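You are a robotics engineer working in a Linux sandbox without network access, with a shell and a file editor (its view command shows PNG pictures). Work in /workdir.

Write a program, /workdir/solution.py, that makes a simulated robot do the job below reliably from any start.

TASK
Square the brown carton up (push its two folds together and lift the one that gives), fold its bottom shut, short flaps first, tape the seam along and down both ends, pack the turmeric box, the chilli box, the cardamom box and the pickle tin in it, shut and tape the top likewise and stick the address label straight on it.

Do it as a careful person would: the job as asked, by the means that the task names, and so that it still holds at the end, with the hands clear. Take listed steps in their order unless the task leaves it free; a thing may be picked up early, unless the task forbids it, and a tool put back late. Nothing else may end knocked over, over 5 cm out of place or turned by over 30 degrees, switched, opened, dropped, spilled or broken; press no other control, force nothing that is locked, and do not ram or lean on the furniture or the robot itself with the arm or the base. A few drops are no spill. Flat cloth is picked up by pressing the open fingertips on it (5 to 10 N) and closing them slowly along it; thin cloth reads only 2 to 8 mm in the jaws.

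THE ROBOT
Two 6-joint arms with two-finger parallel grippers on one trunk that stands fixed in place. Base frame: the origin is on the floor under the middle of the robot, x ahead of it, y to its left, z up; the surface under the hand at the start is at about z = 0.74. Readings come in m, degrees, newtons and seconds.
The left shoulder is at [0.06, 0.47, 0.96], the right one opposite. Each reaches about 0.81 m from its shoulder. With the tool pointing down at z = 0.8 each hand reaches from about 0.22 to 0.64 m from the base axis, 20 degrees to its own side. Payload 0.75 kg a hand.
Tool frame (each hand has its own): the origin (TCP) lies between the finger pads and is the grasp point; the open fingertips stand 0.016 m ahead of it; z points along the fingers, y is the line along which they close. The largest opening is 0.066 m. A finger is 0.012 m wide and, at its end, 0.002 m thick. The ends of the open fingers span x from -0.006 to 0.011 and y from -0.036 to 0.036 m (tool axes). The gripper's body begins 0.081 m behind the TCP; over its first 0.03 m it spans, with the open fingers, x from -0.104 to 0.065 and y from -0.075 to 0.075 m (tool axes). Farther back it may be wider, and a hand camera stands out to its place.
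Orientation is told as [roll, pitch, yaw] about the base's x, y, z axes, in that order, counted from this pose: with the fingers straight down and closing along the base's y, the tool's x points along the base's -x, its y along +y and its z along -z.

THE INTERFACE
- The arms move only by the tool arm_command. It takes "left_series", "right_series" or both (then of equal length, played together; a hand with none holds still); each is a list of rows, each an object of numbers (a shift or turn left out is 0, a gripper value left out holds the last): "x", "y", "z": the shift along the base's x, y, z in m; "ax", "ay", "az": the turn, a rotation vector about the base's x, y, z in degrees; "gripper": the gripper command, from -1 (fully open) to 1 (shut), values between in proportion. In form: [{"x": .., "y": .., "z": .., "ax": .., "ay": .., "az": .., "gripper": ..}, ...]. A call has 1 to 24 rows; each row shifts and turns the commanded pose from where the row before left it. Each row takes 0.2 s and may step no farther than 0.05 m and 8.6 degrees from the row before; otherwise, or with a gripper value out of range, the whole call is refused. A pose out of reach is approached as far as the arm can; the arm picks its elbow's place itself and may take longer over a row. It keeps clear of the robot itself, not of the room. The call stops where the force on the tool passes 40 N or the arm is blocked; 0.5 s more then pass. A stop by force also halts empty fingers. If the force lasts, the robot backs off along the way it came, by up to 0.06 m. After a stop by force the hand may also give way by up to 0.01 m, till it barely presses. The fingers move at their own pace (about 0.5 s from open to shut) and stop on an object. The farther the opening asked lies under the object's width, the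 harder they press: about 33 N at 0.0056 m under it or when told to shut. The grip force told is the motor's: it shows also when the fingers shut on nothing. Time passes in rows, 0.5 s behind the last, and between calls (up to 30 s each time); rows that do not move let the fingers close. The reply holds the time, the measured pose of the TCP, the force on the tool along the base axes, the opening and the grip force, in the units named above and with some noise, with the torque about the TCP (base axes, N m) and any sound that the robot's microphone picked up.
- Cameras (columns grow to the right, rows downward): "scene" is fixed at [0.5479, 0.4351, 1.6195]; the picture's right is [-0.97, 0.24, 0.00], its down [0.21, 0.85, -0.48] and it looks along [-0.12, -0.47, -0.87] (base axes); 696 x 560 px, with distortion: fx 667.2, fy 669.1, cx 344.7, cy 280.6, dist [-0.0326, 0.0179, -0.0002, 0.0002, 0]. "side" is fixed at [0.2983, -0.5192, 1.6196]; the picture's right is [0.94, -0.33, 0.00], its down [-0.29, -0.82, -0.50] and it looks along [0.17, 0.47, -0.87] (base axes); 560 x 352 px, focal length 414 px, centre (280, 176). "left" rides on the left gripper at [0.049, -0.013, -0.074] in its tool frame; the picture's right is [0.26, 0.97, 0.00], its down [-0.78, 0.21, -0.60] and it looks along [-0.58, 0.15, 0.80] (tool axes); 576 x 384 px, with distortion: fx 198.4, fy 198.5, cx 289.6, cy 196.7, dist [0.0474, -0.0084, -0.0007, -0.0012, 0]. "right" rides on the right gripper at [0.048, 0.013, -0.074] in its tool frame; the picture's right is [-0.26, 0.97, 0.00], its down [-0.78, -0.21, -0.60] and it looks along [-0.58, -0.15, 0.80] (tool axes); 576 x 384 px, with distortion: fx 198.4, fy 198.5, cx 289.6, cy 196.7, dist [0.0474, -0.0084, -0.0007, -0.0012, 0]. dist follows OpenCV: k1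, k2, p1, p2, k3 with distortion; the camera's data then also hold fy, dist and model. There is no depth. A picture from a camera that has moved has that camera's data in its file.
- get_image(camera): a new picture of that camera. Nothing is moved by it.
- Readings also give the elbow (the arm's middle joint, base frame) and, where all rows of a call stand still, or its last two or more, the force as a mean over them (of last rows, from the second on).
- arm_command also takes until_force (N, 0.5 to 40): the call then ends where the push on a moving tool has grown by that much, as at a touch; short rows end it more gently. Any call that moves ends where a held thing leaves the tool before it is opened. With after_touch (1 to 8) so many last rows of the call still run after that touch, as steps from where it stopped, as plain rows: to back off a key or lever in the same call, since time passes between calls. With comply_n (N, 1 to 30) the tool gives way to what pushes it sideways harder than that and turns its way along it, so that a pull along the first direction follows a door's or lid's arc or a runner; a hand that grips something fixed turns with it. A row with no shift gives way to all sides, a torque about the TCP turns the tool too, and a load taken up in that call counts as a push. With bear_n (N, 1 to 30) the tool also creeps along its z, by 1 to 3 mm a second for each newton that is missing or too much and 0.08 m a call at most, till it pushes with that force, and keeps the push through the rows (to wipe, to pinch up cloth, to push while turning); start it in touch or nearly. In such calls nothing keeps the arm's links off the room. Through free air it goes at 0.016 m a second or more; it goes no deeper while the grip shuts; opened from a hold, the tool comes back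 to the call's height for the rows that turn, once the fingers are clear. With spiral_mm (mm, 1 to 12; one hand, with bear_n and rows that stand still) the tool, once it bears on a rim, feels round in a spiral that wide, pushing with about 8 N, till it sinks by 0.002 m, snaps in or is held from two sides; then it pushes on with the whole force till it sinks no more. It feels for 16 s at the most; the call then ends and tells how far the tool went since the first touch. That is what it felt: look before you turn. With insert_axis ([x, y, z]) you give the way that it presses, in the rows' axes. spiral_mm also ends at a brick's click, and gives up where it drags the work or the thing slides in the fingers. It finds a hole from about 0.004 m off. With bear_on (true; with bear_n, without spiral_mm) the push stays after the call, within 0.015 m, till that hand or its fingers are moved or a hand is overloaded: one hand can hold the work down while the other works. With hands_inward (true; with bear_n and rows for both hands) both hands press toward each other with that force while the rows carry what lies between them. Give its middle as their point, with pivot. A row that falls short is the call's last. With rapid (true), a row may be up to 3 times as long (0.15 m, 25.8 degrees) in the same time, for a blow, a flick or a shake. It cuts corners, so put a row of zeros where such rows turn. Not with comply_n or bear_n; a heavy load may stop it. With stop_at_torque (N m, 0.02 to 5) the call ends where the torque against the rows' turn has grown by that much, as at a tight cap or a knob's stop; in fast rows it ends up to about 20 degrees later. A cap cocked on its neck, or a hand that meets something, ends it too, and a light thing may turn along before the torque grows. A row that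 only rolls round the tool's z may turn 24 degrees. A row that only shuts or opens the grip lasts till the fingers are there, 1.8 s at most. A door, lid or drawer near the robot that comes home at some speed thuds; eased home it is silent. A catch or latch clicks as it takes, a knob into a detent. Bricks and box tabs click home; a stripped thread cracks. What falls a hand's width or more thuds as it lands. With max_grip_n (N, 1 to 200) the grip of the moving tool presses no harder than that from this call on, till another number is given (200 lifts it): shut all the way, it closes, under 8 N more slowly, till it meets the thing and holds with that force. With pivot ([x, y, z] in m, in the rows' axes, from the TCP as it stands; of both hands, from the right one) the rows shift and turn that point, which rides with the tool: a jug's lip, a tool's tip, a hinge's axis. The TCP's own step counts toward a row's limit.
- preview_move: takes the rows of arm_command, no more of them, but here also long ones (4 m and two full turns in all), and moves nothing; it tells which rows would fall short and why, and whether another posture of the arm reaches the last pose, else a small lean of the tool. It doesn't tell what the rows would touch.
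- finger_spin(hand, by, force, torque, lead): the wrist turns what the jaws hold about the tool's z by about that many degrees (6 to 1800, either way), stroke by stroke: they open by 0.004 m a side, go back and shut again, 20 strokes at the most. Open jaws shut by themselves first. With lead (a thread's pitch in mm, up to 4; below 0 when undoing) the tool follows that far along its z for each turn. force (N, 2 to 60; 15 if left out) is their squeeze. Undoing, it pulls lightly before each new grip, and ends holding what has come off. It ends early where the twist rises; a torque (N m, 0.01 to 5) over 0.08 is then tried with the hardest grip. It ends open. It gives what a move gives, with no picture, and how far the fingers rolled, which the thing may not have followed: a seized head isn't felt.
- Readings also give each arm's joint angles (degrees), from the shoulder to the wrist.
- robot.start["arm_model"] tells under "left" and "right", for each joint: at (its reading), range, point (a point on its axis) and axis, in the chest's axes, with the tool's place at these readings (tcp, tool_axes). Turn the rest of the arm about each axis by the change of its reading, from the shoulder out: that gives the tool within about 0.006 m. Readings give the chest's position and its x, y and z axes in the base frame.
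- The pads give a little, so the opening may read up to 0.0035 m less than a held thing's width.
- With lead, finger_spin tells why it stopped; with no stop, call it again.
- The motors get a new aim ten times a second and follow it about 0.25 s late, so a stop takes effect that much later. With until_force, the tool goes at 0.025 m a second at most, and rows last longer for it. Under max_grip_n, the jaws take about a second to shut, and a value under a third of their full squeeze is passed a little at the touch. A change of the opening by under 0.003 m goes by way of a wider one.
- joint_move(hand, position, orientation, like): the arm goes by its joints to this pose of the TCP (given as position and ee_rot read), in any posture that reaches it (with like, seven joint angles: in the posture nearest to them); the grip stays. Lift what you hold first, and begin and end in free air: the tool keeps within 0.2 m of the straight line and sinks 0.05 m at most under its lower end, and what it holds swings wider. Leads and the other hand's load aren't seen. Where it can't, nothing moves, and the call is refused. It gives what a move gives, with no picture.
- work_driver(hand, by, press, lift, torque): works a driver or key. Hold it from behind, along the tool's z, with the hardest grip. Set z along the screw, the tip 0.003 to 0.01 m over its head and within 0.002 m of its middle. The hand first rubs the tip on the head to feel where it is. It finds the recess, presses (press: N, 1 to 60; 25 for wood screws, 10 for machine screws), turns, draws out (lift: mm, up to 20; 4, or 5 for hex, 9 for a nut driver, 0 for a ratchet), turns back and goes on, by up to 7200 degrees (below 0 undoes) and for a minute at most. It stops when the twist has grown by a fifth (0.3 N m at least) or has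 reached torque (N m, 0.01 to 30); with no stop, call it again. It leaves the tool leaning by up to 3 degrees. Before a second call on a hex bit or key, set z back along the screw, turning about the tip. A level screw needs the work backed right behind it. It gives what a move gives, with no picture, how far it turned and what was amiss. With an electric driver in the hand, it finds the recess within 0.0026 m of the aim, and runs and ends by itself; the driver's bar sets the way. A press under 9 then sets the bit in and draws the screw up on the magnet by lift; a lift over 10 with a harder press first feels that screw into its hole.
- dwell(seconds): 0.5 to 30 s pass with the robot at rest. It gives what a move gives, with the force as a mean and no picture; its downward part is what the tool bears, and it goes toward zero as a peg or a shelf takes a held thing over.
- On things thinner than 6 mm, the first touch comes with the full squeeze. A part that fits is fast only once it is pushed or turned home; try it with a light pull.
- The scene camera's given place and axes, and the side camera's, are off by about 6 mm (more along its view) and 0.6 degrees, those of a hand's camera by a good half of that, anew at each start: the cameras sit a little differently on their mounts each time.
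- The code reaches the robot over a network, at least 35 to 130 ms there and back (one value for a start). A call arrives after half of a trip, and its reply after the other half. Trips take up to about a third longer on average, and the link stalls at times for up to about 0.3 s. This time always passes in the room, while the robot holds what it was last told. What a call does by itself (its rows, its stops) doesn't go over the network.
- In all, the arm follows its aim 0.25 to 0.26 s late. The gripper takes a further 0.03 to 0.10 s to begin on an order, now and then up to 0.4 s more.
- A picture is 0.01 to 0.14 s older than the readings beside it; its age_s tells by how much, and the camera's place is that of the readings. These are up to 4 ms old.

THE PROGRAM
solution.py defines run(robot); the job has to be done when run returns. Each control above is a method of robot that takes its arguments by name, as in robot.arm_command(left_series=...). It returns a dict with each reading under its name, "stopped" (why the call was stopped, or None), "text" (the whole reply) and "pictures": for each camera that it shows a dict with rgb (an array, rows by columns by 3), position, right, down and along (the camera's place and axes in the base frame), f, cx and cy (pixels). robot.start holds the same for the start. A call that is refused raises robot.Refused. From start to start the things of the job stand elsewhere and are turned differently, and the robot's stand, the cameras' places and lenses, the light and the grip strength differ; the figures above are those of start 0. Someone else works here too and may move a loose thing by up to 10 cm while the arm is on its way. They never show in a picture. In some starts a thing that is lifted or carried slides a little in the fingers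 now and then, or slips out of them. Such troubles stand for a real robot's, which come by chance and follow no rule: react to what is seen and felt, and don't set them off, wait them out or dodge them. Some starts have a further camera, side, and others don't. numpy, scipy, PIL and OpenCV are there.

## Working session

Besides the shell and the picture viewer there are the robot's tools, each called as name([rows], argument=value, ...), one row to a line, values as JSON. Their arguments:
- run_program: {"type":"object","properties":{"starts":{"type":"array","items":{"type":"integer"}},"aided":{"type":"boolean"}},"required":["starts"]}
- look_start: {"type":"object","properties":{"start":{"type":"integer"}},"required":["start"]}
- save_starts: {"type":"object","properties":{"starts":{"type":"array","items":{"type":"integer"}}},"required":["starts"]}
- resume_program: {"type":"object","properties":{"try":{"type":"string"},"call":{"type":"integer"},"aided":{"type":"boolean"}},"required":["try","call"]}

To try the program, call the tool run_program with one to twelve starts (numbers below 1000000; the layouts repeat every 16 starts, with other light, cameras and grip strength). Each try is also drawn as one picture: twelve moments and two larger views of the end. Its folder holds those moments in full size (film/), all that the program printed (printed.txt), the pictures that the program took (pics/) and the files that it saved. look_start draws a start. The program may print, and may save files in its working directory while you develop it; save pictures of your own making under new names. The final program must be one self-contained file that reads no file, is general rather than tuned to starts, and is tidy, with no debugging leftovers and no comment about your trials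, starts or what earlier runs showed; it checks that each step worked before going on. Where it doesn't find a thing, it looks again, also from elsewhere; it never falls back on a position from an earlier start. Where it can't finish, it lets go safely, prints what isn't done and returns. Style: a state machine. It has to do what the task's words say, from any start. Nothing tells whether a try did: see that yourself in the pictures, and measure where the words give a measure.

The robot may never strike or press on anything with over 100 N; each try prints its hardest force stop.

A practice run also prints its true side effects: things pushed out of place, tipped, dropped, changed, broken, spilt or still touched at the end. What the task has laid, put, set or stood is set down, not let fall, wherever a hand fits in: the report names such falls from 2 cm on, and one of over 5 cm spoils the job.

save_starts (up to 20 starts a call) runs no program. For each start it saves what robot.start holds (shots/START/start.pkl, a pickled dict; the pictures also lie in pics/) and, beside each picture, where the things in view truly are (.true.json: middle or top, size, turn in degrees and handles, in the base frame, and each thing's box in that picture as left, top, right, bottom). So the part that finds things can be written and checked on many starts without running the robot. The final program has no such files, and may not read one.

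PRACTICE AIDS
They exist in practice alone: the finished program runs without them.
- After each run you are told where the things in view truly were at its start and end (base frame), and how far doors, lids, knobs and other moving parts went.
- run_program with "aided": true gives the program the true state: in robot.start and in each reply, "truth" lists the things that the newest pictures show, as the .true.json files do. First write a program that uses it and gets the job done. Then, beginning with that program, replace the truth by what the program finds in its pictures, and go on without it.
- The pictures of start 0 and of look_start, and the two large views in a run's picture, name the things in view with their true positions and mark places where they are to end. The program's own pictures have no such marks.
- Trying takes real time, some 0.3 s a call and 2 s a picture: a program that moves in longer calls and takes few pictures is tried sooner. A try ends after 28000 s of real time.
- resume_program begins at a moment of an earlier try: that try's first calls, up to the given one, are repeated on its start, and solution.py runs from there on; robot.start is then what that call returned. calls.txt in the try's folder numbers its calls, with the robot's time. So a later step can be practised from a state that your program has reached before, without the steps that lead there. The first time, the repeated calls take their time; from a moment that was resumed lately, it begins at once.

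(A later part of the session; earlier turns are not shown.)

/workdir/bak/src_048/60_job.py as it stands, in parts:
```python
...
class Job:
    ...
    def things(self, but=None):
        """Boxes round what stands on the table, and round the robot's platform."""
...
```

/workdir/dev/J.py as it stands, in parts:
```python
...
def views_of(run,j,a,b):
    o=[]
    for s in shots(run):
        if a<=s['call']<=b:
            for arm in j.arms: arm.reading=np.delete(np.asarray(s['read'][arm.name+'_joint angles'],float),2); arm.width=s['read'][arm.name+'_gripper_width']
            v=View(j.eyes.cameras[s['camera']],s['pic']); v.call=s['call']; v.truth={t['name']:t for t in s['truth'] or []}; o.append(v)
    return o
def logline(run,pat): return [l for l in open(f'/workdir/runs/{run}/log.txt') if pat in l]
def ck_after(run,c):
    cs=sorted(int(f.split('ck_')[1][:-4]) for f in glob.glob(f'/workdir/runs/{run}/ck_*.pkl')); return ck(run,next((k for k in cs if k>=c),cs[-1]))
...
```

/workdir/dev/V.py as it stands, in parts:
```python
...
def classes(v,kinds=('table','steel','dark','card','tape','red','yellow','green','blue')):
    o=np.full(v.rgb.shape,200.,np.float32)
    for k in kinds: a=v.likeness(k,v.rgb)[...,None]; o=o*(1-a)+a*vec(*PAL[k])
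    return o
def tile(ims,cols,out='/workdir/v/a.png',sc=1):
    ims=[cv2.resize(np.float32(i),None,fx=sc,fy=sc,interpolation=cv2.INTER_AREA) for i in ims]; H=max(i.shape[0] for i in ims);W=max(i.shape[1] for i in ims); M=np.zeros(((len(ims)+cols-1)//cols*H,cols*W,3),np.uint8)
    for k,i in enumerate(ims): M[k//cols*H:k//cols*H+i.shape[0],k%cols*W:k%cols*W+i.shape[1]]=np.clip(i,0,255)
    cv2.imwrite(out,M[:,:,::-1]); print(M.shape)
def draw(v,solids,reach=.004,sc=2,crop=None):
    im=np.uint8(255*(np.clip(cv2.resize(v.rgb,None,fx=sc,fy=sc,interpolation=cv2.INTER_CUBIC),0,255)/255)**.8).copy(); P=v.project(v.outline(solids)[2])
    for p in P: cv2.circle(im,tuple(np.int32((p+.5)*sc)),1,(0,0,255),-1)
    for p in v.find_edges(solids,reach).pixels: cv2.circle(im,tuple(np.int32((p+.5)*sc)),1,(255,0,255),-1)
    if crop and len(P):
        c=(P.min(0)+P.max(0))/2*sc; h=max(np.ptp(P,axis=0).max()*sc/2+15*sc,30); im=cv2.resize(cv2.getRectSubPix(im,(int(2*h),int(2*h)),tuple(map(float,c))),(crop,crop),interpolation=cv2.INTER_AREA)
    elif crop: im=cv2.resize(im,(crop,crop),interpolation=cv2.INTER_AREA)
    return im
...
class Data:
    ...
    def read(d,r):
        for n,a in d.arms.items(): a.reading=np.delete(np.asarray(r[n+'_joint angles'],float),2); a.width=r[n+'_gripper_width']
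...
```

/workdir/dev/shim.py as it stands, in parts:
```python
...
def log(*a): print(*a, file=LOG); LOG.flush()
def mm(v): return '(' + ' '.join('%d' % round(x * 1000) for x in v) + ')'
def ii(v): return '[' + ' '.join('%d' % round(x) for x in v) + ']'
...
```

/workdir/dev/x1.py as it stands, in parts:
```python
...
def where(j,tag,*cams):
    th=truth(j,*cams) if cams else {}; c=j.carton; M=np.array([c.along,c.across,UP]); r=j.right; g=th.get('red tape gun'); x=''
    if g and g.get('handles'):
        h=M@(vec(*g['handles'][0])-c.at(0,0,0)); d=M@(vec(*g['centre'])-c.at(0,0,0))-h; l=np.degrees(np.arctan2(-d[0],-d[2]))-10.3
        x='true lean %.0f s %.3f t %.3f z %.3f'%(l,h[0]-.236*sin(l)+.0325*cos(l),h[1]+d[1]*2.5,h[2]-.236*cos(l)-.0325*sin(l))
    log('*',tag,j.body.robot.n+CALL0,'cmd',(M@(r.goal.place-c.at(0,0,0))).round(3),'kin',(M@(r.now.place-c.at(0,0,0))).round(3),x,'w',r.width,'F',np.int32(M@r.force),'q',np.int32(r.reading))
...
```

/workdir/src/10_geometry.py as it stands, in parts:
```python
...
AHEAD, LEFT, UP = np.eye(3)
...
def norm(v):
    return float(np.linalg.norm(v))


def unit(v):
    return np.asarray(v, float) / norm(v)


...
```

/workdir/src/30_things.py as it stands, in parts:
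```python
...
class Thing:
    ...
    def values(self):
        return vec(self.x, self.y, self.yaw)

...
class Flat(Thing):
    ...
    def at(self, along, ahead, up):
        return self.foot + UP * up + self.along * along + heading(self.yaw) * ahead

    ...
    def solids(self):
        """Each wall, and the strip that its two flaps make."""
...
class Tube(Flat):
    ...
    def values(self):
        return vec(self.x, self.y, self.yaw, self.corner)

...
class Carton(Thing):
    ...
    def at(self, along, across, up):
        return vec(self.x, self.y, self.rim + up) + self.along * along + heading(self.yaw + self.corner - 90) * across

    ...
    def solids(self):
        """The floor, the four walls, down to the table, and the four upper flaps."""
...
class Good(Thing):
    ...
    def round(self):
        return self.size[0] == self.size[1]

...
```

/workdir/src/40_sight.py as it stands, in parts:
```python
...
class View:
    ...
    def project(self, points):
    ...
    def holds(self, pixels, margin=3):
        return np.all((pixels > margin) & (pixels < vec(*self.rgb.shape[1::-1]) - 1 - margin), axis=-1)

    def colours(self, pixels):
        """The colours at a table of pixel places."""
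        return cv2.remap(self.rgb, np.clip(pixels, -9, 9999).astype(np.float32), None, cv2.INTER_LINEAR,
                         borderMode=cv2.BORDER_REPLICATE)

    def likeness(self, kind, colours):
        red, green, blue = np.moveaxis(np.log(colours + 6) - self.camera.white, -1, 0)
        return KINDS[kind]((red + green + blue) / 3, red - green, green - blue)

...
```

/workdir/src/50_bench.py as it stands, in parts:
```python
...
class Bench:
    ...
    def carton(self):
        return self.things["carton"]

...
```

View /workdir/v/a.png

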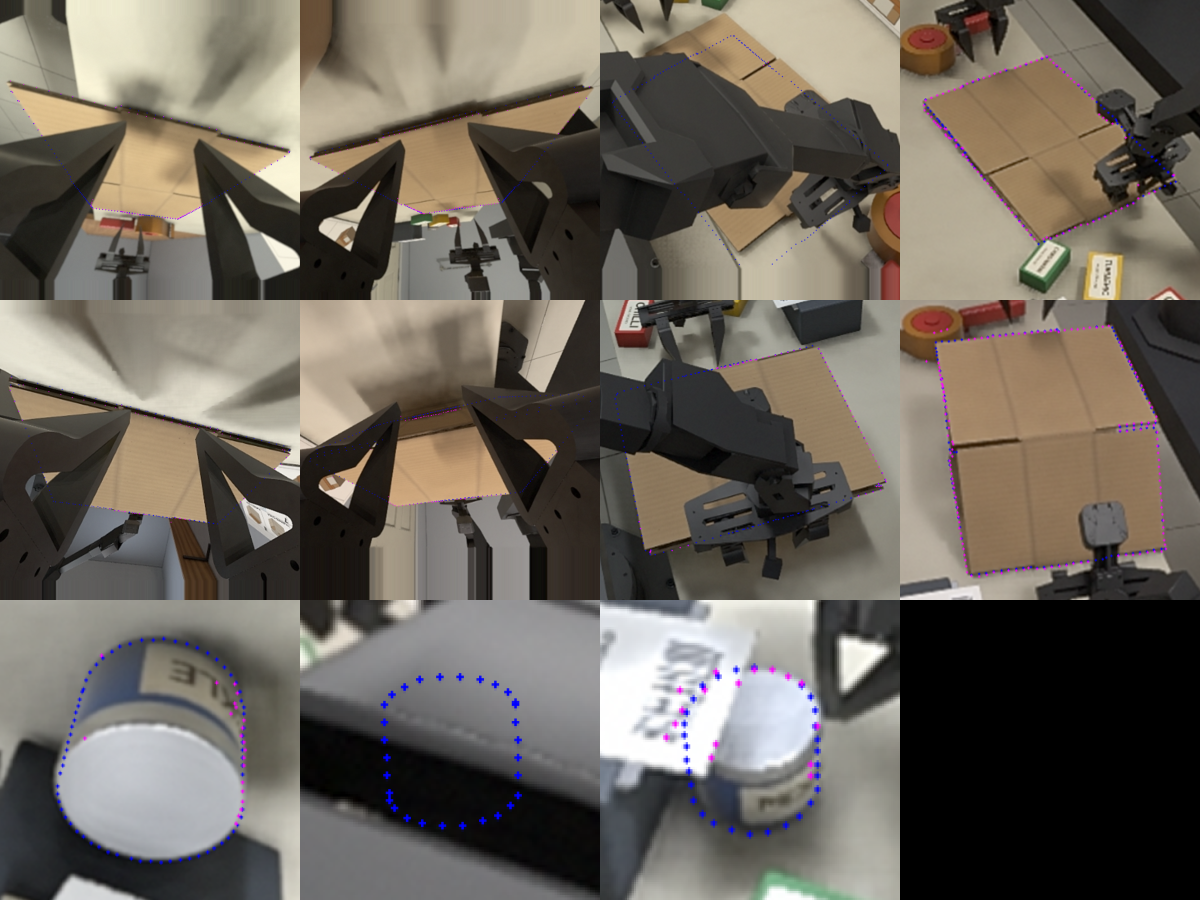

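```bash
cd /workdir && for s in 4 11 7 1 10; do echo S$s; grep "fold_long_flaps" runs/054_start$s/log.txt | sed -n '6p;9p' | cut -c1-120; grep -A1 "fold_long_flaps" runs/054_start$s/log.txt | grep -m1 "  see" | cut -c1-110; done; cat > /tmp/a.py <<'E'
exec(open('/workdir/dev/J.py').read())
for s in (6,4,11):
    j=ck_after('054_start%d'%s,10); print(s,{n:(mm(c.seat[:3]),c.seat[3:].round(1)) for n,c in j.eyes.cameras.items() if not c.arm})
I=[]
for run,c in (('054_start4',221),('054_start11',187)):
    j=ck_after(run,c); V=views_of(run,j,c-5,c); print([(v.call,v.camera.name) for v in V]); I+=[draw(v,j.carton.solids(),crop=330) for v in V][-4:]
tile(I,4)
E
python3 /tmp/a.py
```

```text
S4
   m 188 fold_long_flaps:1565 | l (413 -115 959) e(15 9 14) F[6 -4 9] w65.7 q5=41
   m 191 fold_long_flaps:1568 | l (412 -123 945) e(15 2 35) F[5 -2 15] w65.7 q5=34
  see 195 carton moved 11.8 Carton (422 -197) yaw 26.6 corner 89.9 flaps [89 91 81 80] sup 0.61 n 360 doubt (3
S11
   m 154 fold_long_flaps:1565 | l (397 -109 959) e(16 6 11) F[6 -4 9] w65.9 q5=35
   m 157 fold_long_flaps:1568 | l (396 -114 946) e(17 2 34) F[4 -2 15] w65.9 q5=29
  see 161 carton moved 9.2 Carton (412 -188) yaw 30.5 corner 89.0 flaps [89 91 81 81] sup 0.55 n 314 doubt (4 
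S7
   m 200 fold_long_flaps:1565 | l (406 -106 959) e(15 9 14) F[4 -1 10] w66.0 q5=37
   m 203 fold_long_flaps:1568 | l (403 -113 943) e(13 2 33) F[5 -3 16] w66.0 q5=31
  see 207 carton moved 11.6 Carton (419 -195) yaw 26.2 corner 91.4 flaps [89 91 83 83] sup 0.63 n 400 doubt (4
S1
   m 199 fold_long_flaps:1565 | l (390 -115 959) e(13 7 14) F[4 -1 9] w66.1 q5=36
   m 202 fold_long_flaps:1568 | l (381 -123 938) e(6 -1 28) F[4 -3 15] w66.1 q5=30
  see 206 carton moved 4.0 Carton (415 -194) yaw 30.9 corner 90.3 flaps [89 91 85 85] sup 0.66 n 349 doubt (3 
S10
   m 244 fold_long_flaps:1565 | l (389 -111 959) e(14 8 11) F[5 -1 9] w65.9 q5=35
   m 247 fold_long_flaps:1568 | l (383 -119 939) e(9 1 26) F[3 -3 14] w65.5 q5=29
  see 251 carton moved 1.6 Carton (409 -191) yaw 27.5 corner 90.7 flaps [89 91 86 86] sup 0.71 n 422 doubt (3 
6 {'scene': ('(-8 -9 11)', array([ 1.8, -1. ,  0.5])), 'side': ('(11 3 2)', array([-0.4, -0.3, -0.4]))}
4 {'scene': ('(-1 5 -2)', array([ 0.2, -0.4, -0.1])), 'side': ('(4 2 -2)', array([0.1, 0.3, 0. ]))}
11 {'scene': ('(12 7 -7)', array([ 0.1, -0.5, -0.1])), 'side': ('(0 1 -4)', array([-0.1,  0. ,  0.1]))}
[(217, 'left'), (218, 'right'), (219, 'scene'), (220, 'side')]
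[(182, 'left'), (183, 'right'), (184, 'scene'), (185, 'side')]
(660, 1320, 3)
```

View /workdir/v/a.png

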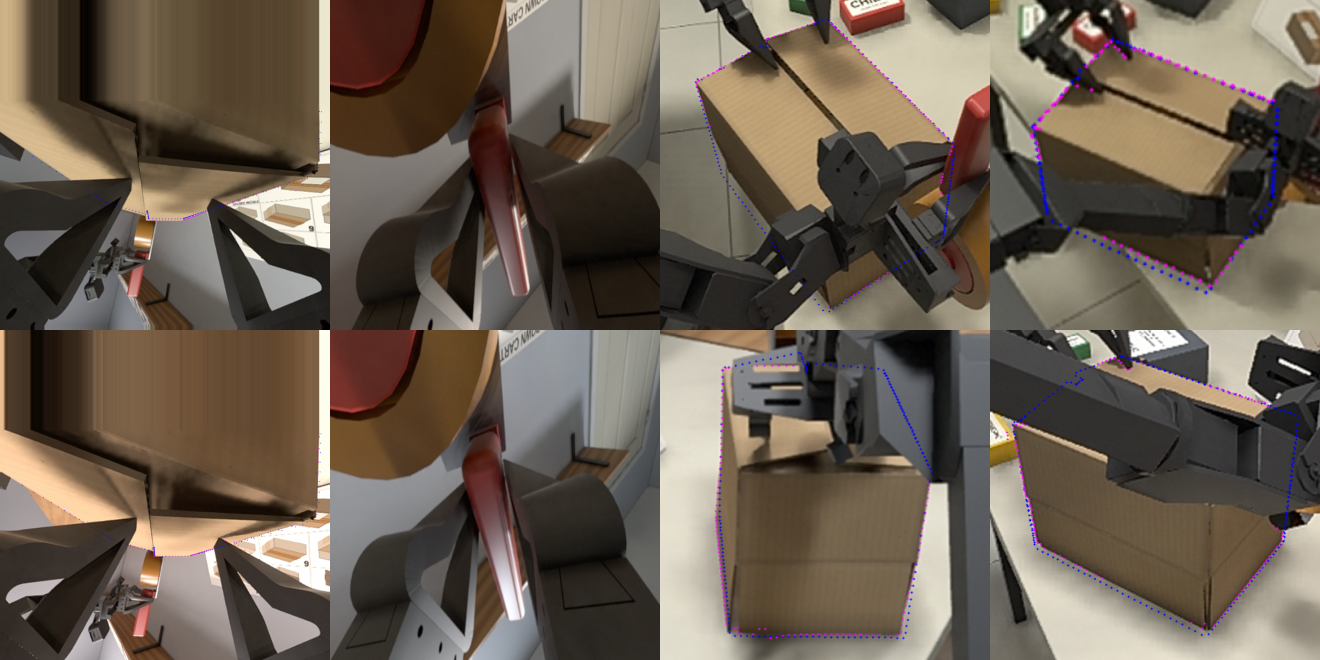

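```bash
cd /workdir && cat > /tmp/a.py <<'E'
exec(open('/workdir/dev/J.py').read())
j=ck_after('054_start6',10); V=[v for v in views_of('054_start6',j,0,70) if v.camera.name=='scene']; print([v.call for v in V],np.exp(j.eyes.cameras['scene'].white))
S=[s for t in j.things.values() for s in t.solids()]
tile([draw(V[0],S,sc=1),classes(V[0],('table','dark','card','tape','red','yellow','green'))],2,sc=.85)
for s in (1,4,11,5,8,10,13,2,7):
    run='054_start%d'%s
    for l in logline(run,'  tape_gaps ')[:3]:
        c=int(l.split()[1]); j=ck_after(run,c); V=views_of(run,j,c-len(j.eyes.cameras)+1,c); C=j.carton; e=(C.LENGTH+C.BOARD)/2; o=[]
        for spots,n in (([(-e,u) for u in np.linspace(-.028,-.006,6)],-C.along),([(e,u) for u in np.linspace(-.028,-.006,6)],C.along),([(a,.006) for a in np.linspace(-.11,.11,18)],UP),([(-e,u) for u in np.linspace(-.088,-.075,3)],-C.along)):
            P=np.array([[C.at(a,t,u) for t in (-.045,-.01,.01,.045)] for a,u in spots]); R=[]
            for v in V:
                px=v.project(P); col=v.colours(px); ch=np.diff(np.log(col+6),axis=-1); d=np.linalg.norm(ch[:,1:3]-ch[:,::3].mean(1,keepdims=True),axis=-1).min(1)
                ok=v.holds(px).all(1)&(v.likeness('card',col)+v.likeness('tape',col)>.6)[:,::3].all(1)&(v.likeness('dark',col)<.3).all(1)&(unit(v.place-P[0,0])@n>.2)
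                R.append(np.where(ok,d,np.nan))
            R=np.fmax.reduce(R); o.append('%2d:%s'%(np.isfinite(R).sum(),ii(np.nanpercentile(R,[0,50,100])*100) if np.isfinite(R).any() else '-'))
        print(s,c,*o)
E
python3 /tmp/a.py
```

```text
[4, 37, 43, 59, 65] [155.6854 125.3733  87.7906]
(476, 1184, 3)
1 264  6:[1 2 2]  1:[5 5 5] 18:[55 62 65]  3:[1 1 2]
1 331  5:[27 27 29]  0:- 18:[57 62 64]  3:[2 3 4]
1 656  5:[1 2 4]  1:[8 8 8] 18:[55 61 63]  3:[5 7 7]
4 382  3:[1 1 2]  2:[2 2 3] 18:[60 65 67]  3:[2 3 8]
4 451  3:[1 1 3]  0:- 18:[61 64 66]  3:[1 2 2]
4 516  5:[1 1 5]  1:[0 0 0] 18:[60 64 67]  3:[1 2 9]
11 233  6:[7 16 24]  6:[1 2 3] 18:[0 1 49]  3:[0 1 1]
11 297  6:[5 20 24]  6:[19 21 24] 18:[57 64 68]  3:[1 1 2]
11 364  6:[6 14 22]  6:[18 19 24] 18:[57 64 68]  3:[0 1 2]
5 254  5:[30 33 35]  6:[22 24 30] 18:[53 61 66]  3:[0 2 5]
5 590  0:-  6:[18 24 31] 18:[30 62 69]  0:-
8 283  1:[29 29 29]  4:[13 18 22] 18:[58 63 66]  0:-
8 649  0:-  3:[12 13 14] 18:[56 61 63]  0:-
10 306  3:[27 28 28]  3:[6 8 8] 18:[51 62 65]  0:-
10 624  2:[39 39 39]  1:[12 12 12] 18:[55 63 67]  0:-
13 230  4:[6 16 26]  5:[19 20 24] 18:[56 63 66]  3:[1 1 1]
13 551  1:[39 39 39]  0:- 18:[55 62 65]  3:[8 9 13]
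2 253  3:[23 25 27]  3:[10 12 17] 18:[53 63 66]  3:[1 2 2]
7 267  3:[23 26 28]  6:[41 44 46] 18:[59 62 64]  0:-
```

View /workdir/v/a.png

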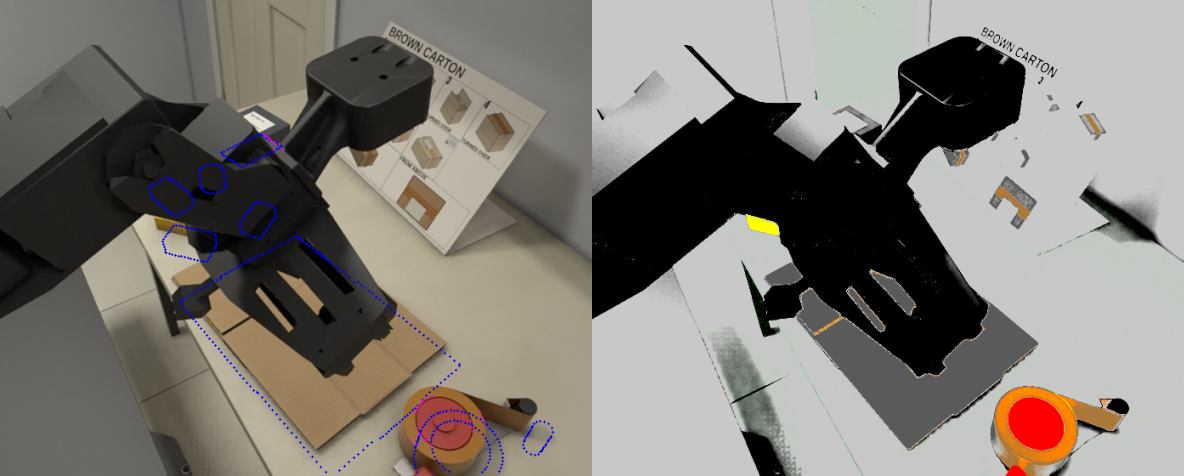

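```bash
cd /workdir && wc -l src/*.py && cat src/10_geometry.py src/20_arms.py
```

```text
  143 src/10_geometry.py
  387 src/20_arms.py
  263 src/30_things.py
  301 src/40_sight.py
  125 src/50_bench.py
  581 src/60_job.py
  181 src/70_states.py
 1981 total
"""Square up a flat carton, tape its bottom, pack it, tape its top and label it.

Lengths are in metres and angles in degrees, in the robot's base frame.
"""
from collections import Counter, namedtuple
from dataclasses import dataclass, field, replace
from functools import lru_cache, partial
from itertools import product

import cv2
import numpy as np
from scipy.spatial.transform import Rotation

AHEAD, LEFT, UP = np.eye(3)
NONE = np.zeros(3)


class Trouble(Exception):
    """A step did not work."""


# ---------------------------------------------------------------- geometry

def sin(angle):
    return np.sin(np.radians(angle))


def cos(angle):
    return np.cos(np.radians(angle))


def vec(*values):
    return np.array(values, float)


def norm(v):
    return float(np.linalg.norm(v))


def unit(v):
    return np.asarray(v, float) / norm(v)


def heading(angle):
    return vec(cos(angle), sin(angle), 0)


def bearing(v):
    return float(np.degrees(np.arctan2(v[1], v[0])))


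def wrap(angle, period=360):
    return (angle + period / 2) % period - period / 2


def turn(rotvec):
    return cv2.Rodrigues(np.radians(np.asarray(rotvec, float)))[0]


def rotvec(matrix):
    return np.degrees(Rotation.from_matrix(matrix).as_rotvec())


def about_y(angle):
    c, s = cos(angle), sin(angle)
    return np.array([[c, 0, s], [0, 1, 0], [-s, 0, c]])


def about_z(angle):
    c, s = cos(angle), sin(angle)
    return np.array([[c, -s, 0], [s, c, 0], [0, 0, 1]])


def tool_axes(along, camera_side):
    """The tool pointing `along`, with its camera towards `camera_side`."""
    z = unit(along)
    x = unit(camera_side - z * (camera_side @ z))
    return np.column_stack([x, np.cross(z, x), z])


def leaning(towards, tilt):
    """The tool tilted from straight down `towards` a level direction, camera underneath."""
    return tool_axes(towards * sin(tilt) - UP * cos(tilt), -towards * cos(tilt) - UP * sin(tilt))


class Frame(namedtuple("Frame", "place axes")):
    def at(self, point):
        return self.place + self.axes @ point

    def carrying(self, other):
        return Frame(self.at(other.place), self.axes @ other.axes)


@lru_cache(maxsize=None)
def prism(sides):
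    """The edges of the unit prism: their ends, and the outward normals of the two faces that meet there."""
    faces = [heading(360 * k / sides) for k in range(sides)]
    corners = [heading(360 * (k + 0.5) / sides) / cos(180 / sides) for k in range(sides)]
    edges = [(corners[k - 1] + up, corners[k] + up, faces[k], up) for k in range(sides) for up in (UP, -UP)]
    return np.array(edges + [(corners[k - 1] - UP, corners[k - 1] + UP, faces[k - 1], faces[k]) for k in range(sides)])


class Box(namedtuple("Box", "middle axes half sides", defaults=(4,))):
    """A box, or with many sides a cylinder about its third axis."""

    def at(self, local):
        return self.middle + (local * self.half) @ self.axes.T

    def local(self, points):
        return (points - self.middle) @ self.axes / self.half

    def distance(self, points):
        beyond = np.abs((points - self.middle) @ self.axes)
        if self.sides > 4:
            beyond[..., :2] = np.linalg.norm(beyond[..., :2], axis=-1, keepdims=True) * vec(1, 0)
        beyond -= self.half
        return np.linalg.norm(np.maximum(beyond, 0), axis=-1) + np.minimum(beyond.max(axis=-1), 0)

    def hit(self, eye, points):
        """Whether the rays from the eye through the points meet the box."""
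        start = self.local(eye)
        way = self.local(points) - start + 1e-12
        near, far = np.sort([(-1 - start) / way, (1 - start) / way], axis=0)
        return np.maximum(near.max(axis=-1), 0) < far.min(axis=-1)

    def outline(self, eye, spacing):
        """Local places along the outline that the eye sees, and its directions there."""
        edges = prism(self.sides)
        facing = edges[:, 2:] @ self.local(eye) > 1
        starts, ends = np.moveaxis(edges[facing[:, 0] != facing[:, 1], :2], 1, 0)
        ways = self.at(ends) - self.at(starts)
        lengths = np.linalg.norm(ways, axis=1)
        run = np.arange(spacing / 2, lengths.sum(), spacing)
        edge = np.searchsorted(np.cumsum(lengths), run)
        left = (np.cumsum(lengths)[edge] - run) / lengths[edge]
        return ends[edge] + (starts - ends)[edge] * left[:, None], ways[edge] / lengths[edge, None]


def clearance(balls, boxes):
    """The least gap between balls (rows of x, y, z, radius) and boxes."""
    return min((float((box.distance(balls[:, :3]) - balls[:, 3]).min()) for box in boxes), default=1.0)


# ---------------------------------------------------------------- arms

WIDE = 0.066
FINGERTIP = vec(0.002, 0, 0.016)


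class Goal(namedtuple("Goal", "place axes opening push", defaults=(None, None, None, NONE))):
    """Where an arm's working point is to go and the force it is to exert there; what is left out stays as it is."""

    def shifted(self, shift):
        return self._replace(place=self.place + shift)

    def pushing(self, force):
        return self._replace(push=force)


class Arm:
    """Kinematics of one arm, and what it was last told.

    True joint angles are the readings plus `offset`. Moves are planned in true
    angles and sent as the poses that the robot would read there.
    """
    ELBOW, FOREARM, HAND = vec(0.05955, 0, 0.3), 0.3, 0.1997
    LOW = vec(-170, -99, 33, -169, -100, -169)
    HIGH = vec(170, 65, 165, 169, 121, 169)
    OFFSET_SPREAD = vec(1.3, 0.6, 0.6, 2.7, 2.7, 2.7)
    FRICTION = vec(0.15, 0.85, 0.45, 0.05, 0.15, 0.15)  # how far each joint trails its aim
    STIFFNESS = np.radians(vec(50, 250, 227, 78, 60, 12))  # N m per degree

    def __init__(self, name):
        self.name = name
        self.sign = 1 if name == "right" else -1
        self.shoulder = vec(0.06, -0.47 * self.sign, 0.96)
        self.offset = np.zeros(6)
        self.trailing = np.zeros(6)
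        self.point, self.push = FINGERTIP, NONE
        self.reading = self.width = self.aim = self.told = None
        self.hold(None)

    def hold(self, thing, weight=0.0, balls=()):
        """Note what the hand holds, with balls round it in tool axes."""
        self.held, self.weight, self.load = thing, weight, np.reshape(balls, (-1, 4))

    def chain(self, q):
        """Elbow, wrist, TCP and tool axes."""
        upper = about_z(self.sign * q[0]) @ about_y(q[1])
        fore = upper @ about_y(q[2])
        axes = fore @ about_z(self.sign * q[3]) @ about_y(q[4]) @ about_z(self.sign * q[5])
        elbow = self.shoulder + upper @ self.ELBOW
        wrist = elbow + fore[:, 2] * self.FOREARM
        return elbow, wrist, wrist + axes[:, 2] * self.HAND, axes

    def pose(self, q):
        _, _, tcp, axes = self.chain(q)
        return Goal(tcp + axes @ self.point, axes)

    def postures(self, goal):
        """The joint angles, within their limits, that reach the goal."""
        wrist = goal.place - goal.axes @ (self.point + UP * self.HAND) - self.shoulder
        upper = norm(self.ELBOW)
        crook = np.degrees(np.arctan2(self.ELBOW[0], self.ELBOW[2]))
        c = (wrist @ wrist - upper ** 2 - self.FOREARM ** 2) / (2 * upper * self.FOREARM)
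        if abs(c) > 1:
            return []
        bend = np.degrees(np.arccos(c))
        lift = np.degrees(np.arctan2(norm(wrist[:2]), wrist[2])
                          - np.arctan2(self.FOREARM * sin(bend), upper + self.FOREARM * c))
        m = (about_z(bearing(wrist)) @ about_y(lift + bend)).T @ goal.axes
        pitch = np.degrees(np.arccos(np.clip(m[2, 2], -1, 1)))
        found = [vec(self.sign * bearing(wrist), lift - crook, bend + crook, self.sign * bearing(s * m[:, 2]),
                     s * pitch, self.sign * bearing(s * vec(-m[2, 0], m[2, 1]))) for s in (1, -1)]
        return [q for q in found if np.all((q - self.offset > self.LOW) & (q - self.offset < self.HIGH))]

    def follow(self, q, goal):
        """The posture for a goal near the pose at q, or None."""
        found = [p for p in self.postures(goal) if np.abs(p - q).max() < 60]
        return found[0] if found else None

    def balls(self, q, opening):
        """Balls round the fingers, hand, load and forearm."""
        elbow, wrist, tcp, axes = self.chain(q)
        hand = np.vstack([hand_balls(opening), self.load])
        hand[:, :3] = tcp + hand[:, :3] @ axes.T
        return np.vstack([hand, np.c_[np.linspace(wrist, elbow, 7), np.full(7, 0.035)]])

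    def room_along(self, path, boxes, bend=18):
        """The least gap to the boxes at the path's goals, in the best posture; -1 where it is out of reach."""
        def room(q):
            gaps = []
            for goal in path:
                q = self.follow(q, goal)
                if q is None or abs(q[4]) < bend:
                    return -1
                gaps.append(clearance(self.balls(q, path[0].opening or WIDE), boxes))
            return min(gaps)
        return max(map(room, self.postures(path[0])), default=-1)

    def first_possible(self, paths):
        """The first of the paths that the arm can follow from where it is."""
        for path in paths:
            if plan_lines({self: path}, {self: self.aim}):
                return path
        raise Trouble("the %s arm does not reach" % self.name)

    def strain(self, q):
        """How far the joints yield to the push and to the load's weight."""
        def work(angles):
            _, _, tcp, axes = self.chain(angles)
            return (tcp + axes @ self.point) @ self.push + (tcp + axes @ self.point * 0.4)[2] * self.weight
        return np.degrees([work(q + d) - work(q - d) for d in np.eye(6) / 2]) / self.STIFFNESS

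    @property
    def goal(self):
        return self.pose(self.aim)._replace(push=self.push)

    @property
    def hand(self):
        return Frame(*self.chain(self.reading + self.offset)[2:])

    @property
    def now(self):
        return self.pose(self.reading + self.offset)

    def by(self, shift, opening=None):
        return Goal(self.goal.place + shift, None, opening)

    def back(self, distance, opening=None):
        return self.by(-self.goal.axes[:, 2] * distance, opening)

    def settle(self):
        """Take the readings as what the arm is being told; right only where it presses on nothing."""
        self.push = NONE
        self.told = self.chain(self.reading + self.FRICTION * self.trailing + self.strain(self.reading))[2:]

    def row(self, q, opening, push=NONE):
        """The row of arm_command that takes the arm on to the true angles q."""
        before = self.aim + self.strain(self.aim)
        self.aim, self.push = q, push
        q = q + self.strain(q)
        self.trailing = np.clip(self.trailing + (q - before) / 0.15, -1, 1)
        tcp, axes = self.chain(q - self.offset + self.FRICTION * self.trailing)[2:]
        shift, twist = tcp - self.told[0], rotvec(axes @ self.told[1].T)
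        shift *= 0.0499 / max(0.0499, norm(shift))
        twist *= 8.55 / max(8.55, norm(twist))
        self.told = self.told[0] + shift, turn(twist) @ self.told[1]
        row = dict(zip(("x", "y", "z", "ax", "ay", "az"), map(float, np.r_[shift, twist])))
        if opening is not None:
            row["gripper"] = float(np.clip(1 - 2 * opening / WIDE, -1, 1))
        return row


def hand_balls(opening):
    half = opening / 2
    side = [(x, half + r, z, r) for z, r, xs in ((0.012, 0.003, (-0.003, 0.008)), (-0.005, 0.004, (-0.008, 0.01)),
                                                 (-0.025, 0.007, (-0.011, 0.012)), (-0.05, 0.011, (-0.017, 0.017)))
            for x in xs] + [(0, 0.058, -0.095, 0.017), (0, 0.03, -0.095, 0.022)]
    middle = [(0.054, 0.013, -0.087, 0.012), (0.054, -0.013, -0.087, 0.012), (-0.081, 0, -0.105, 0.027),
              (-0.045, 0, -0.12, 0.02), (0, 0, -0.115, 0.033), (0, 0, -0.155, 0.033)]
    return np.array(side + [(x, -y, z, r) for x, y, z, r in side] + middle)


def between(start, end, part):
    return Goal(start.place + (end.place - start.place) * part,
                turn(rotvec(end.axes @ start.axes.T) * part) @ start.axes, end.opening,
                start.push + (end.push - start.push) * part)


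def completed(goal, before):
    if goal.place is None:
        goal = goal._replace(place=before.place, push=before.push)
    return goal._replace(axes=before.axes) if goal.axes is None else goal


def carried(goal, middle, *stages):
    """The goals of a hand on a thing that makes each (shift, turn about its middle) in turn."""
    path = [goal]
    for shift, twist in stages:
        count = int(norm(twist) / 6) + 1
        part = turn(twist / count)
        for _ in range(count):
            place, axes, _, push = path[-1]
            path.append(Goal(middle + part @ (place - middle) + shift / count, part @ axes, None, part @ push))
            middle = middle + shift / count
    return path[1:]


def plan_lines(paths, starts, step=0.035):
    """Rows of {arm: (angles, opening)} along straight lines through the goals, the arms in step.

    Gives None where a line leaves the arm's reach.
    """
    rows, q, pushes = [], dict(starts), {arm: arm.push for arm in paths}
    for k in range(max(map(len, paths.values()))):
        legs = {}
        for arm, path in paths.items():
            start = arm.pose(q[arm])._replace(push=pushes[arm])
            legs[arm] = start, completed(path[k] if k < len(path) else Goal(), start)
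            pushes[arm] = legs[arm][1].push
        count = 1.0
        for arm, (start, end) in legs.items():
            length, angle = norm(end.place - start.place), norm(rotvec(end.axes @ start.axes.T))
            count = max(count, length / step, angle / 7, (length + np.radians(angle) * norm(arm.point)) / 0.04,
                        norm(end.push - start.push) / 3)
        done, stride = 0.0, 1 / np.ceil(count)
        while done < 1 - 1e-6:
            for share in (1, 1 / 2, 1 / 4, 1 / 8, 1 / 16):
                part = min(1.0, done + stride * share)
                new = {arm: arm.follow(q[arm], between(*legs[arm], part)) for arm in paths}
                if all(p is not None and np.abs(p - q[arm]).max() < 12 for arm, p in new.items()):
                    break
            else:
                return None
            done, q = part, new
            rows.append({arm: (q[arm], *between(*legs[arm], part)[2:]) for arm in paths})
    return rows


def plan_swing(arm, postures):
    """Joint angles, row by row, straight from each posture to the next."""
    rows = []
    for start, end in zip(postures, postures[1:]):
        poses = [arm.chain(q)[2:] for q in np.linspace(start, end, 9)]
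        pace = max(max(norm(b[0] - a[0]) / 0.042, norm(rotvec(b[1] @ a[1].T)) / 7.5) for a, b in zip(poses, poses[1:]))
        rows += list(np.linspace(start, end, int(max(8 * pace, np.abs(end - start).max() / 11)) + 2)[1:])
    return rows


class Body:
    """Both arms, moved through the robot's controls."""
    REST = vec(5, -35, 105, 0, 80, 0)

    def __init__(self, robot, obstacles):
        self.robot = robot
        self.obstacles = obstacles
        self.left, self.right = self.arms = Arm("left"), Arm("right")
        self.take(robot.start)
        for arm in self.arms:
            self.start_afresh(arm)

    def take(self, reply):
        for arm in self.arms:
            arm.reading = np.delete(np.asarray(reply[arm.name + "_joint angles"], float), 2)
            arm.width = reply[arm.name + "_gripper_width"]
        self.time = reply["t"]

    @staticmethod
    def start_afresh(arm):
        arm.settle()
        arm.aim = arm.reading + arm.offset

    def play(self, rows, **options):
        """Send planned rows; tells whether they ran to their end."""
        for first in range(0, len(rows), 24):
            part, began = rows[first:first + 24], self.time
            series = {arm.name + "_series": [arm.row(*row[arm]) for row in part] for arm in part[0]}
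            reply = self.robot.arm_command(**series, **options)
            self.take(reply)
            if reply["stopped"] or self.time - began < 0.2 * len(part):
                for arm in part[0]:
                    self.start_afresh(arm)
                return False
        return True

    def move(self, left=None, right=None, step=0.035, may_stop=False, **options):
        """Go along straight lines through a goal, or a list of goals, for either hand."""
        paths = {arm: [path] if isinstance(path, Goal) else path
                 for arm, path in zip(self.arms, (left, right)) if path is not None}
        rows = plan_lines(paths, {arm: arm.aim for arm in paths}, step)
        if rows is None:
            raise Trouble("a move leads out of reach")
        ended = self.play(rows, **options)
        if not ended and not may_stop:
            raise Trouble("a move was stopped")
        return ended

    def move_one(self, arm, path, **options):
        return self.move(**{arm.name: path}, **options)

    def correct(self, *arms):
        """In free air, take out what the hands have come to rest beside their goals."""
        for _ in range(2):
            off = [arm for arm in arms if norm(arm.now.place - arm.goal.place) > 0.0025]
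            for arm in arms:
                arm.settle()
            if not off:
                return
            goals = {arm.name: arm.goal for arm in off}
            for arm in off:
                self.start_afresh(arm)
            self.move(**goals)

    def room(self, arm, q, opening):
        """How near the arm in this posture comes to things or to the other arm."""
        other = self.right if arm is self.left else self.left
        mine, theirs = arm.balls(q, opening), other.balls(other.aim, other.width)
        gaps = np.linalg.norm(mine[:, None, :3] - theirs[:, :3], axis=2) - mine[:, 3:] - theirs[:, 3]
        return min(clearance(mine, self.obstacles()), float(gaps.min()) - 0.015)

    def free_way(self, arm, end, opening):
        """Joint angles, row by row, of the shortest way to a posture that keeps clear, if need be back and up first."""
        def ways_out(q):
            place, axes = arm.pose(q)[:2]
            inwards, back = unit((arm.shoulder - place) * vec(1, 1, 0)), -axes[:, 2] * 0.06

            def moved(shift):
                near = (arm.follow(q, Goal(place + shift + inwards * nearer, axes)) for nearer in (0, 0.05, 0.1))
                return next((p for p in near if p is not None), q + vec(0, -110 * shift[2], 0, 0, 0, 0))
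            return [[q], [q, moved(back)]] + [way for up in (0.06, 0.13, 0.22) for way in
                                              ([q, moved(UP * up)], [q, moved(back), moved(back + UP * up)])]

        @lru_cache(maxsize=None)
        def room_between(*ends):
            return min(self.room(arm, q, opening) for q in plan_swing(arm, np.array(ends)))
        ways = [out + middle + home[::-1] for out, middle, home in product(ways_out(arm.aim), ([], [self.REST]), ways_out(end))]
        needed, best = min(0.03, self.room(arm, arm.aim, opening), self.room(arm, end, opening)) - 0.003, (-1, None)
        for way in sorted(ways, key=lambda postures: np.linalg.norm(np.diff(postures, axis=0), axis=1).sum()):
            room = min(room_between(tuple(a), tuple(b)) for a, b in zip(way, way[1:]))
            if room > best[0] + 0.001:
                best = room, way
            if room >= needed:
                break
        if best[0] < min(needed - 0.002, 0.005):
            raise Trouble("no free way for the %s arm" % arm.name)
        return plan_swing(arm, best[1])

    def swing(self, arm, end, opening=None):
        """Go through free air to a posture."""
        way = self.free_way(arm, end, max(arm.width, opening or 0))
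        bent = np.array([abs(q[4] - arm.offset[4]) > 14 for q in way])
        for rows in np.split(way, np.flatnonzero(np.diff(bent)) + 1):
            if abs(rows[0][4] - arm.offset[4]) <= 14:
                self.by_joints(arm, rows[-1])
            elif not self.play([{arm: (q, opening)} for q in rows]):
                raise Trouble("the %s arm was stopped on its way" % arm.name)
        arm.settle()

    def swing_both(self, *ends):
        """Take both arms at once, in an upward bow, to postures high over the table and each on its own side."""
        count = max(len(plan_swing(arm, [arm.aim, end])) for arm, end in zip(self.arms, ends))
        bow = vec(0, -min(count * 0.6, 12), 0, 0, 0, 0)
        rows = [{arm: (arm.aim + (end - arm.aim) * part + bow * sin(180 * part), None if arm.held else WIDE)
                 for arm, end in zip(self.arms, ends)} for part in np.linspace(0, 1, int(count * 1.2) + 2)[1:]]
        if not self.play(rows + rows[-1:]):
            raise Trouble("an arm was stopped on its way")

    def by_joints(self, arm, q):
        """Go straight to a posture by the joints, as the wrist must where it is nearly stretched."""
        tcp, axes = arm.chain(q - arm.offset)[2:]
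        told = Rotation.from_matrix(axes @ np.diag([-1.0, 1, -1])).as_euler("xyz", degrees=True)
        self.take(self.robot.joint_move(hand=arm.name, position=tcp.tolist(), orientation=told.tolist(),
                                        like=np.insert(q - arm.offset, 2, 0).tolist()))
        arm.aim, arm.told = q, (tcp, axes)

    def choose(self, arm, paths, touching, fitting=np.any):
        """The first path, with its starting posture, that keeps the wrist bent and meets nothing but `touching`.

        Failing that, the one that comes nearest to it; None if none can be followed.
        """
        best, boxes = None, self.obstacles(touching, "table")
        for path in paths:
            for q in sorted(filter(fitting, arm.postures(path[0])), key=lambda p: np.abs(p - arm.aim).sum()):
                postures = [row[arm][0] for row in plan_lines({arm: path}, {arm: q}) or ()]
                room = min((clearance(arm.balls(p, path[0].opening or arm.width), boxes) for p in postures), default=-1)
                if room > -0.016:
                    lack = max(18 - min(abs(p[4]) for p in postures), 0) + max(0.004 - room, 0) * 3000
                    if not lack:
                        return path, q
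                    if best is None or lack < best[0] - 1:
                        best = lack, path, q
        return best and best[1:]

    def approach(self, arm, paths, touching="carton", fitting=np.any):
        """Go through free air to the start of the best of these paths, and give that path."""
        chosen = self.choose(arm, paths, touching, fitting)
        if not chosen:
            raise Trouble("the %s arm has no way to the %s" % (arm.name, touching))
        path, q = chosen
        self.swing(arm, q, path[0].opening)
        self.correct(arm)
        return path

    def rest(self, *arms):
        for arm in arms:
            if np.abs(arm.aim - self.REST).max() > 10:
                self.swing(arm, self.REST)
```

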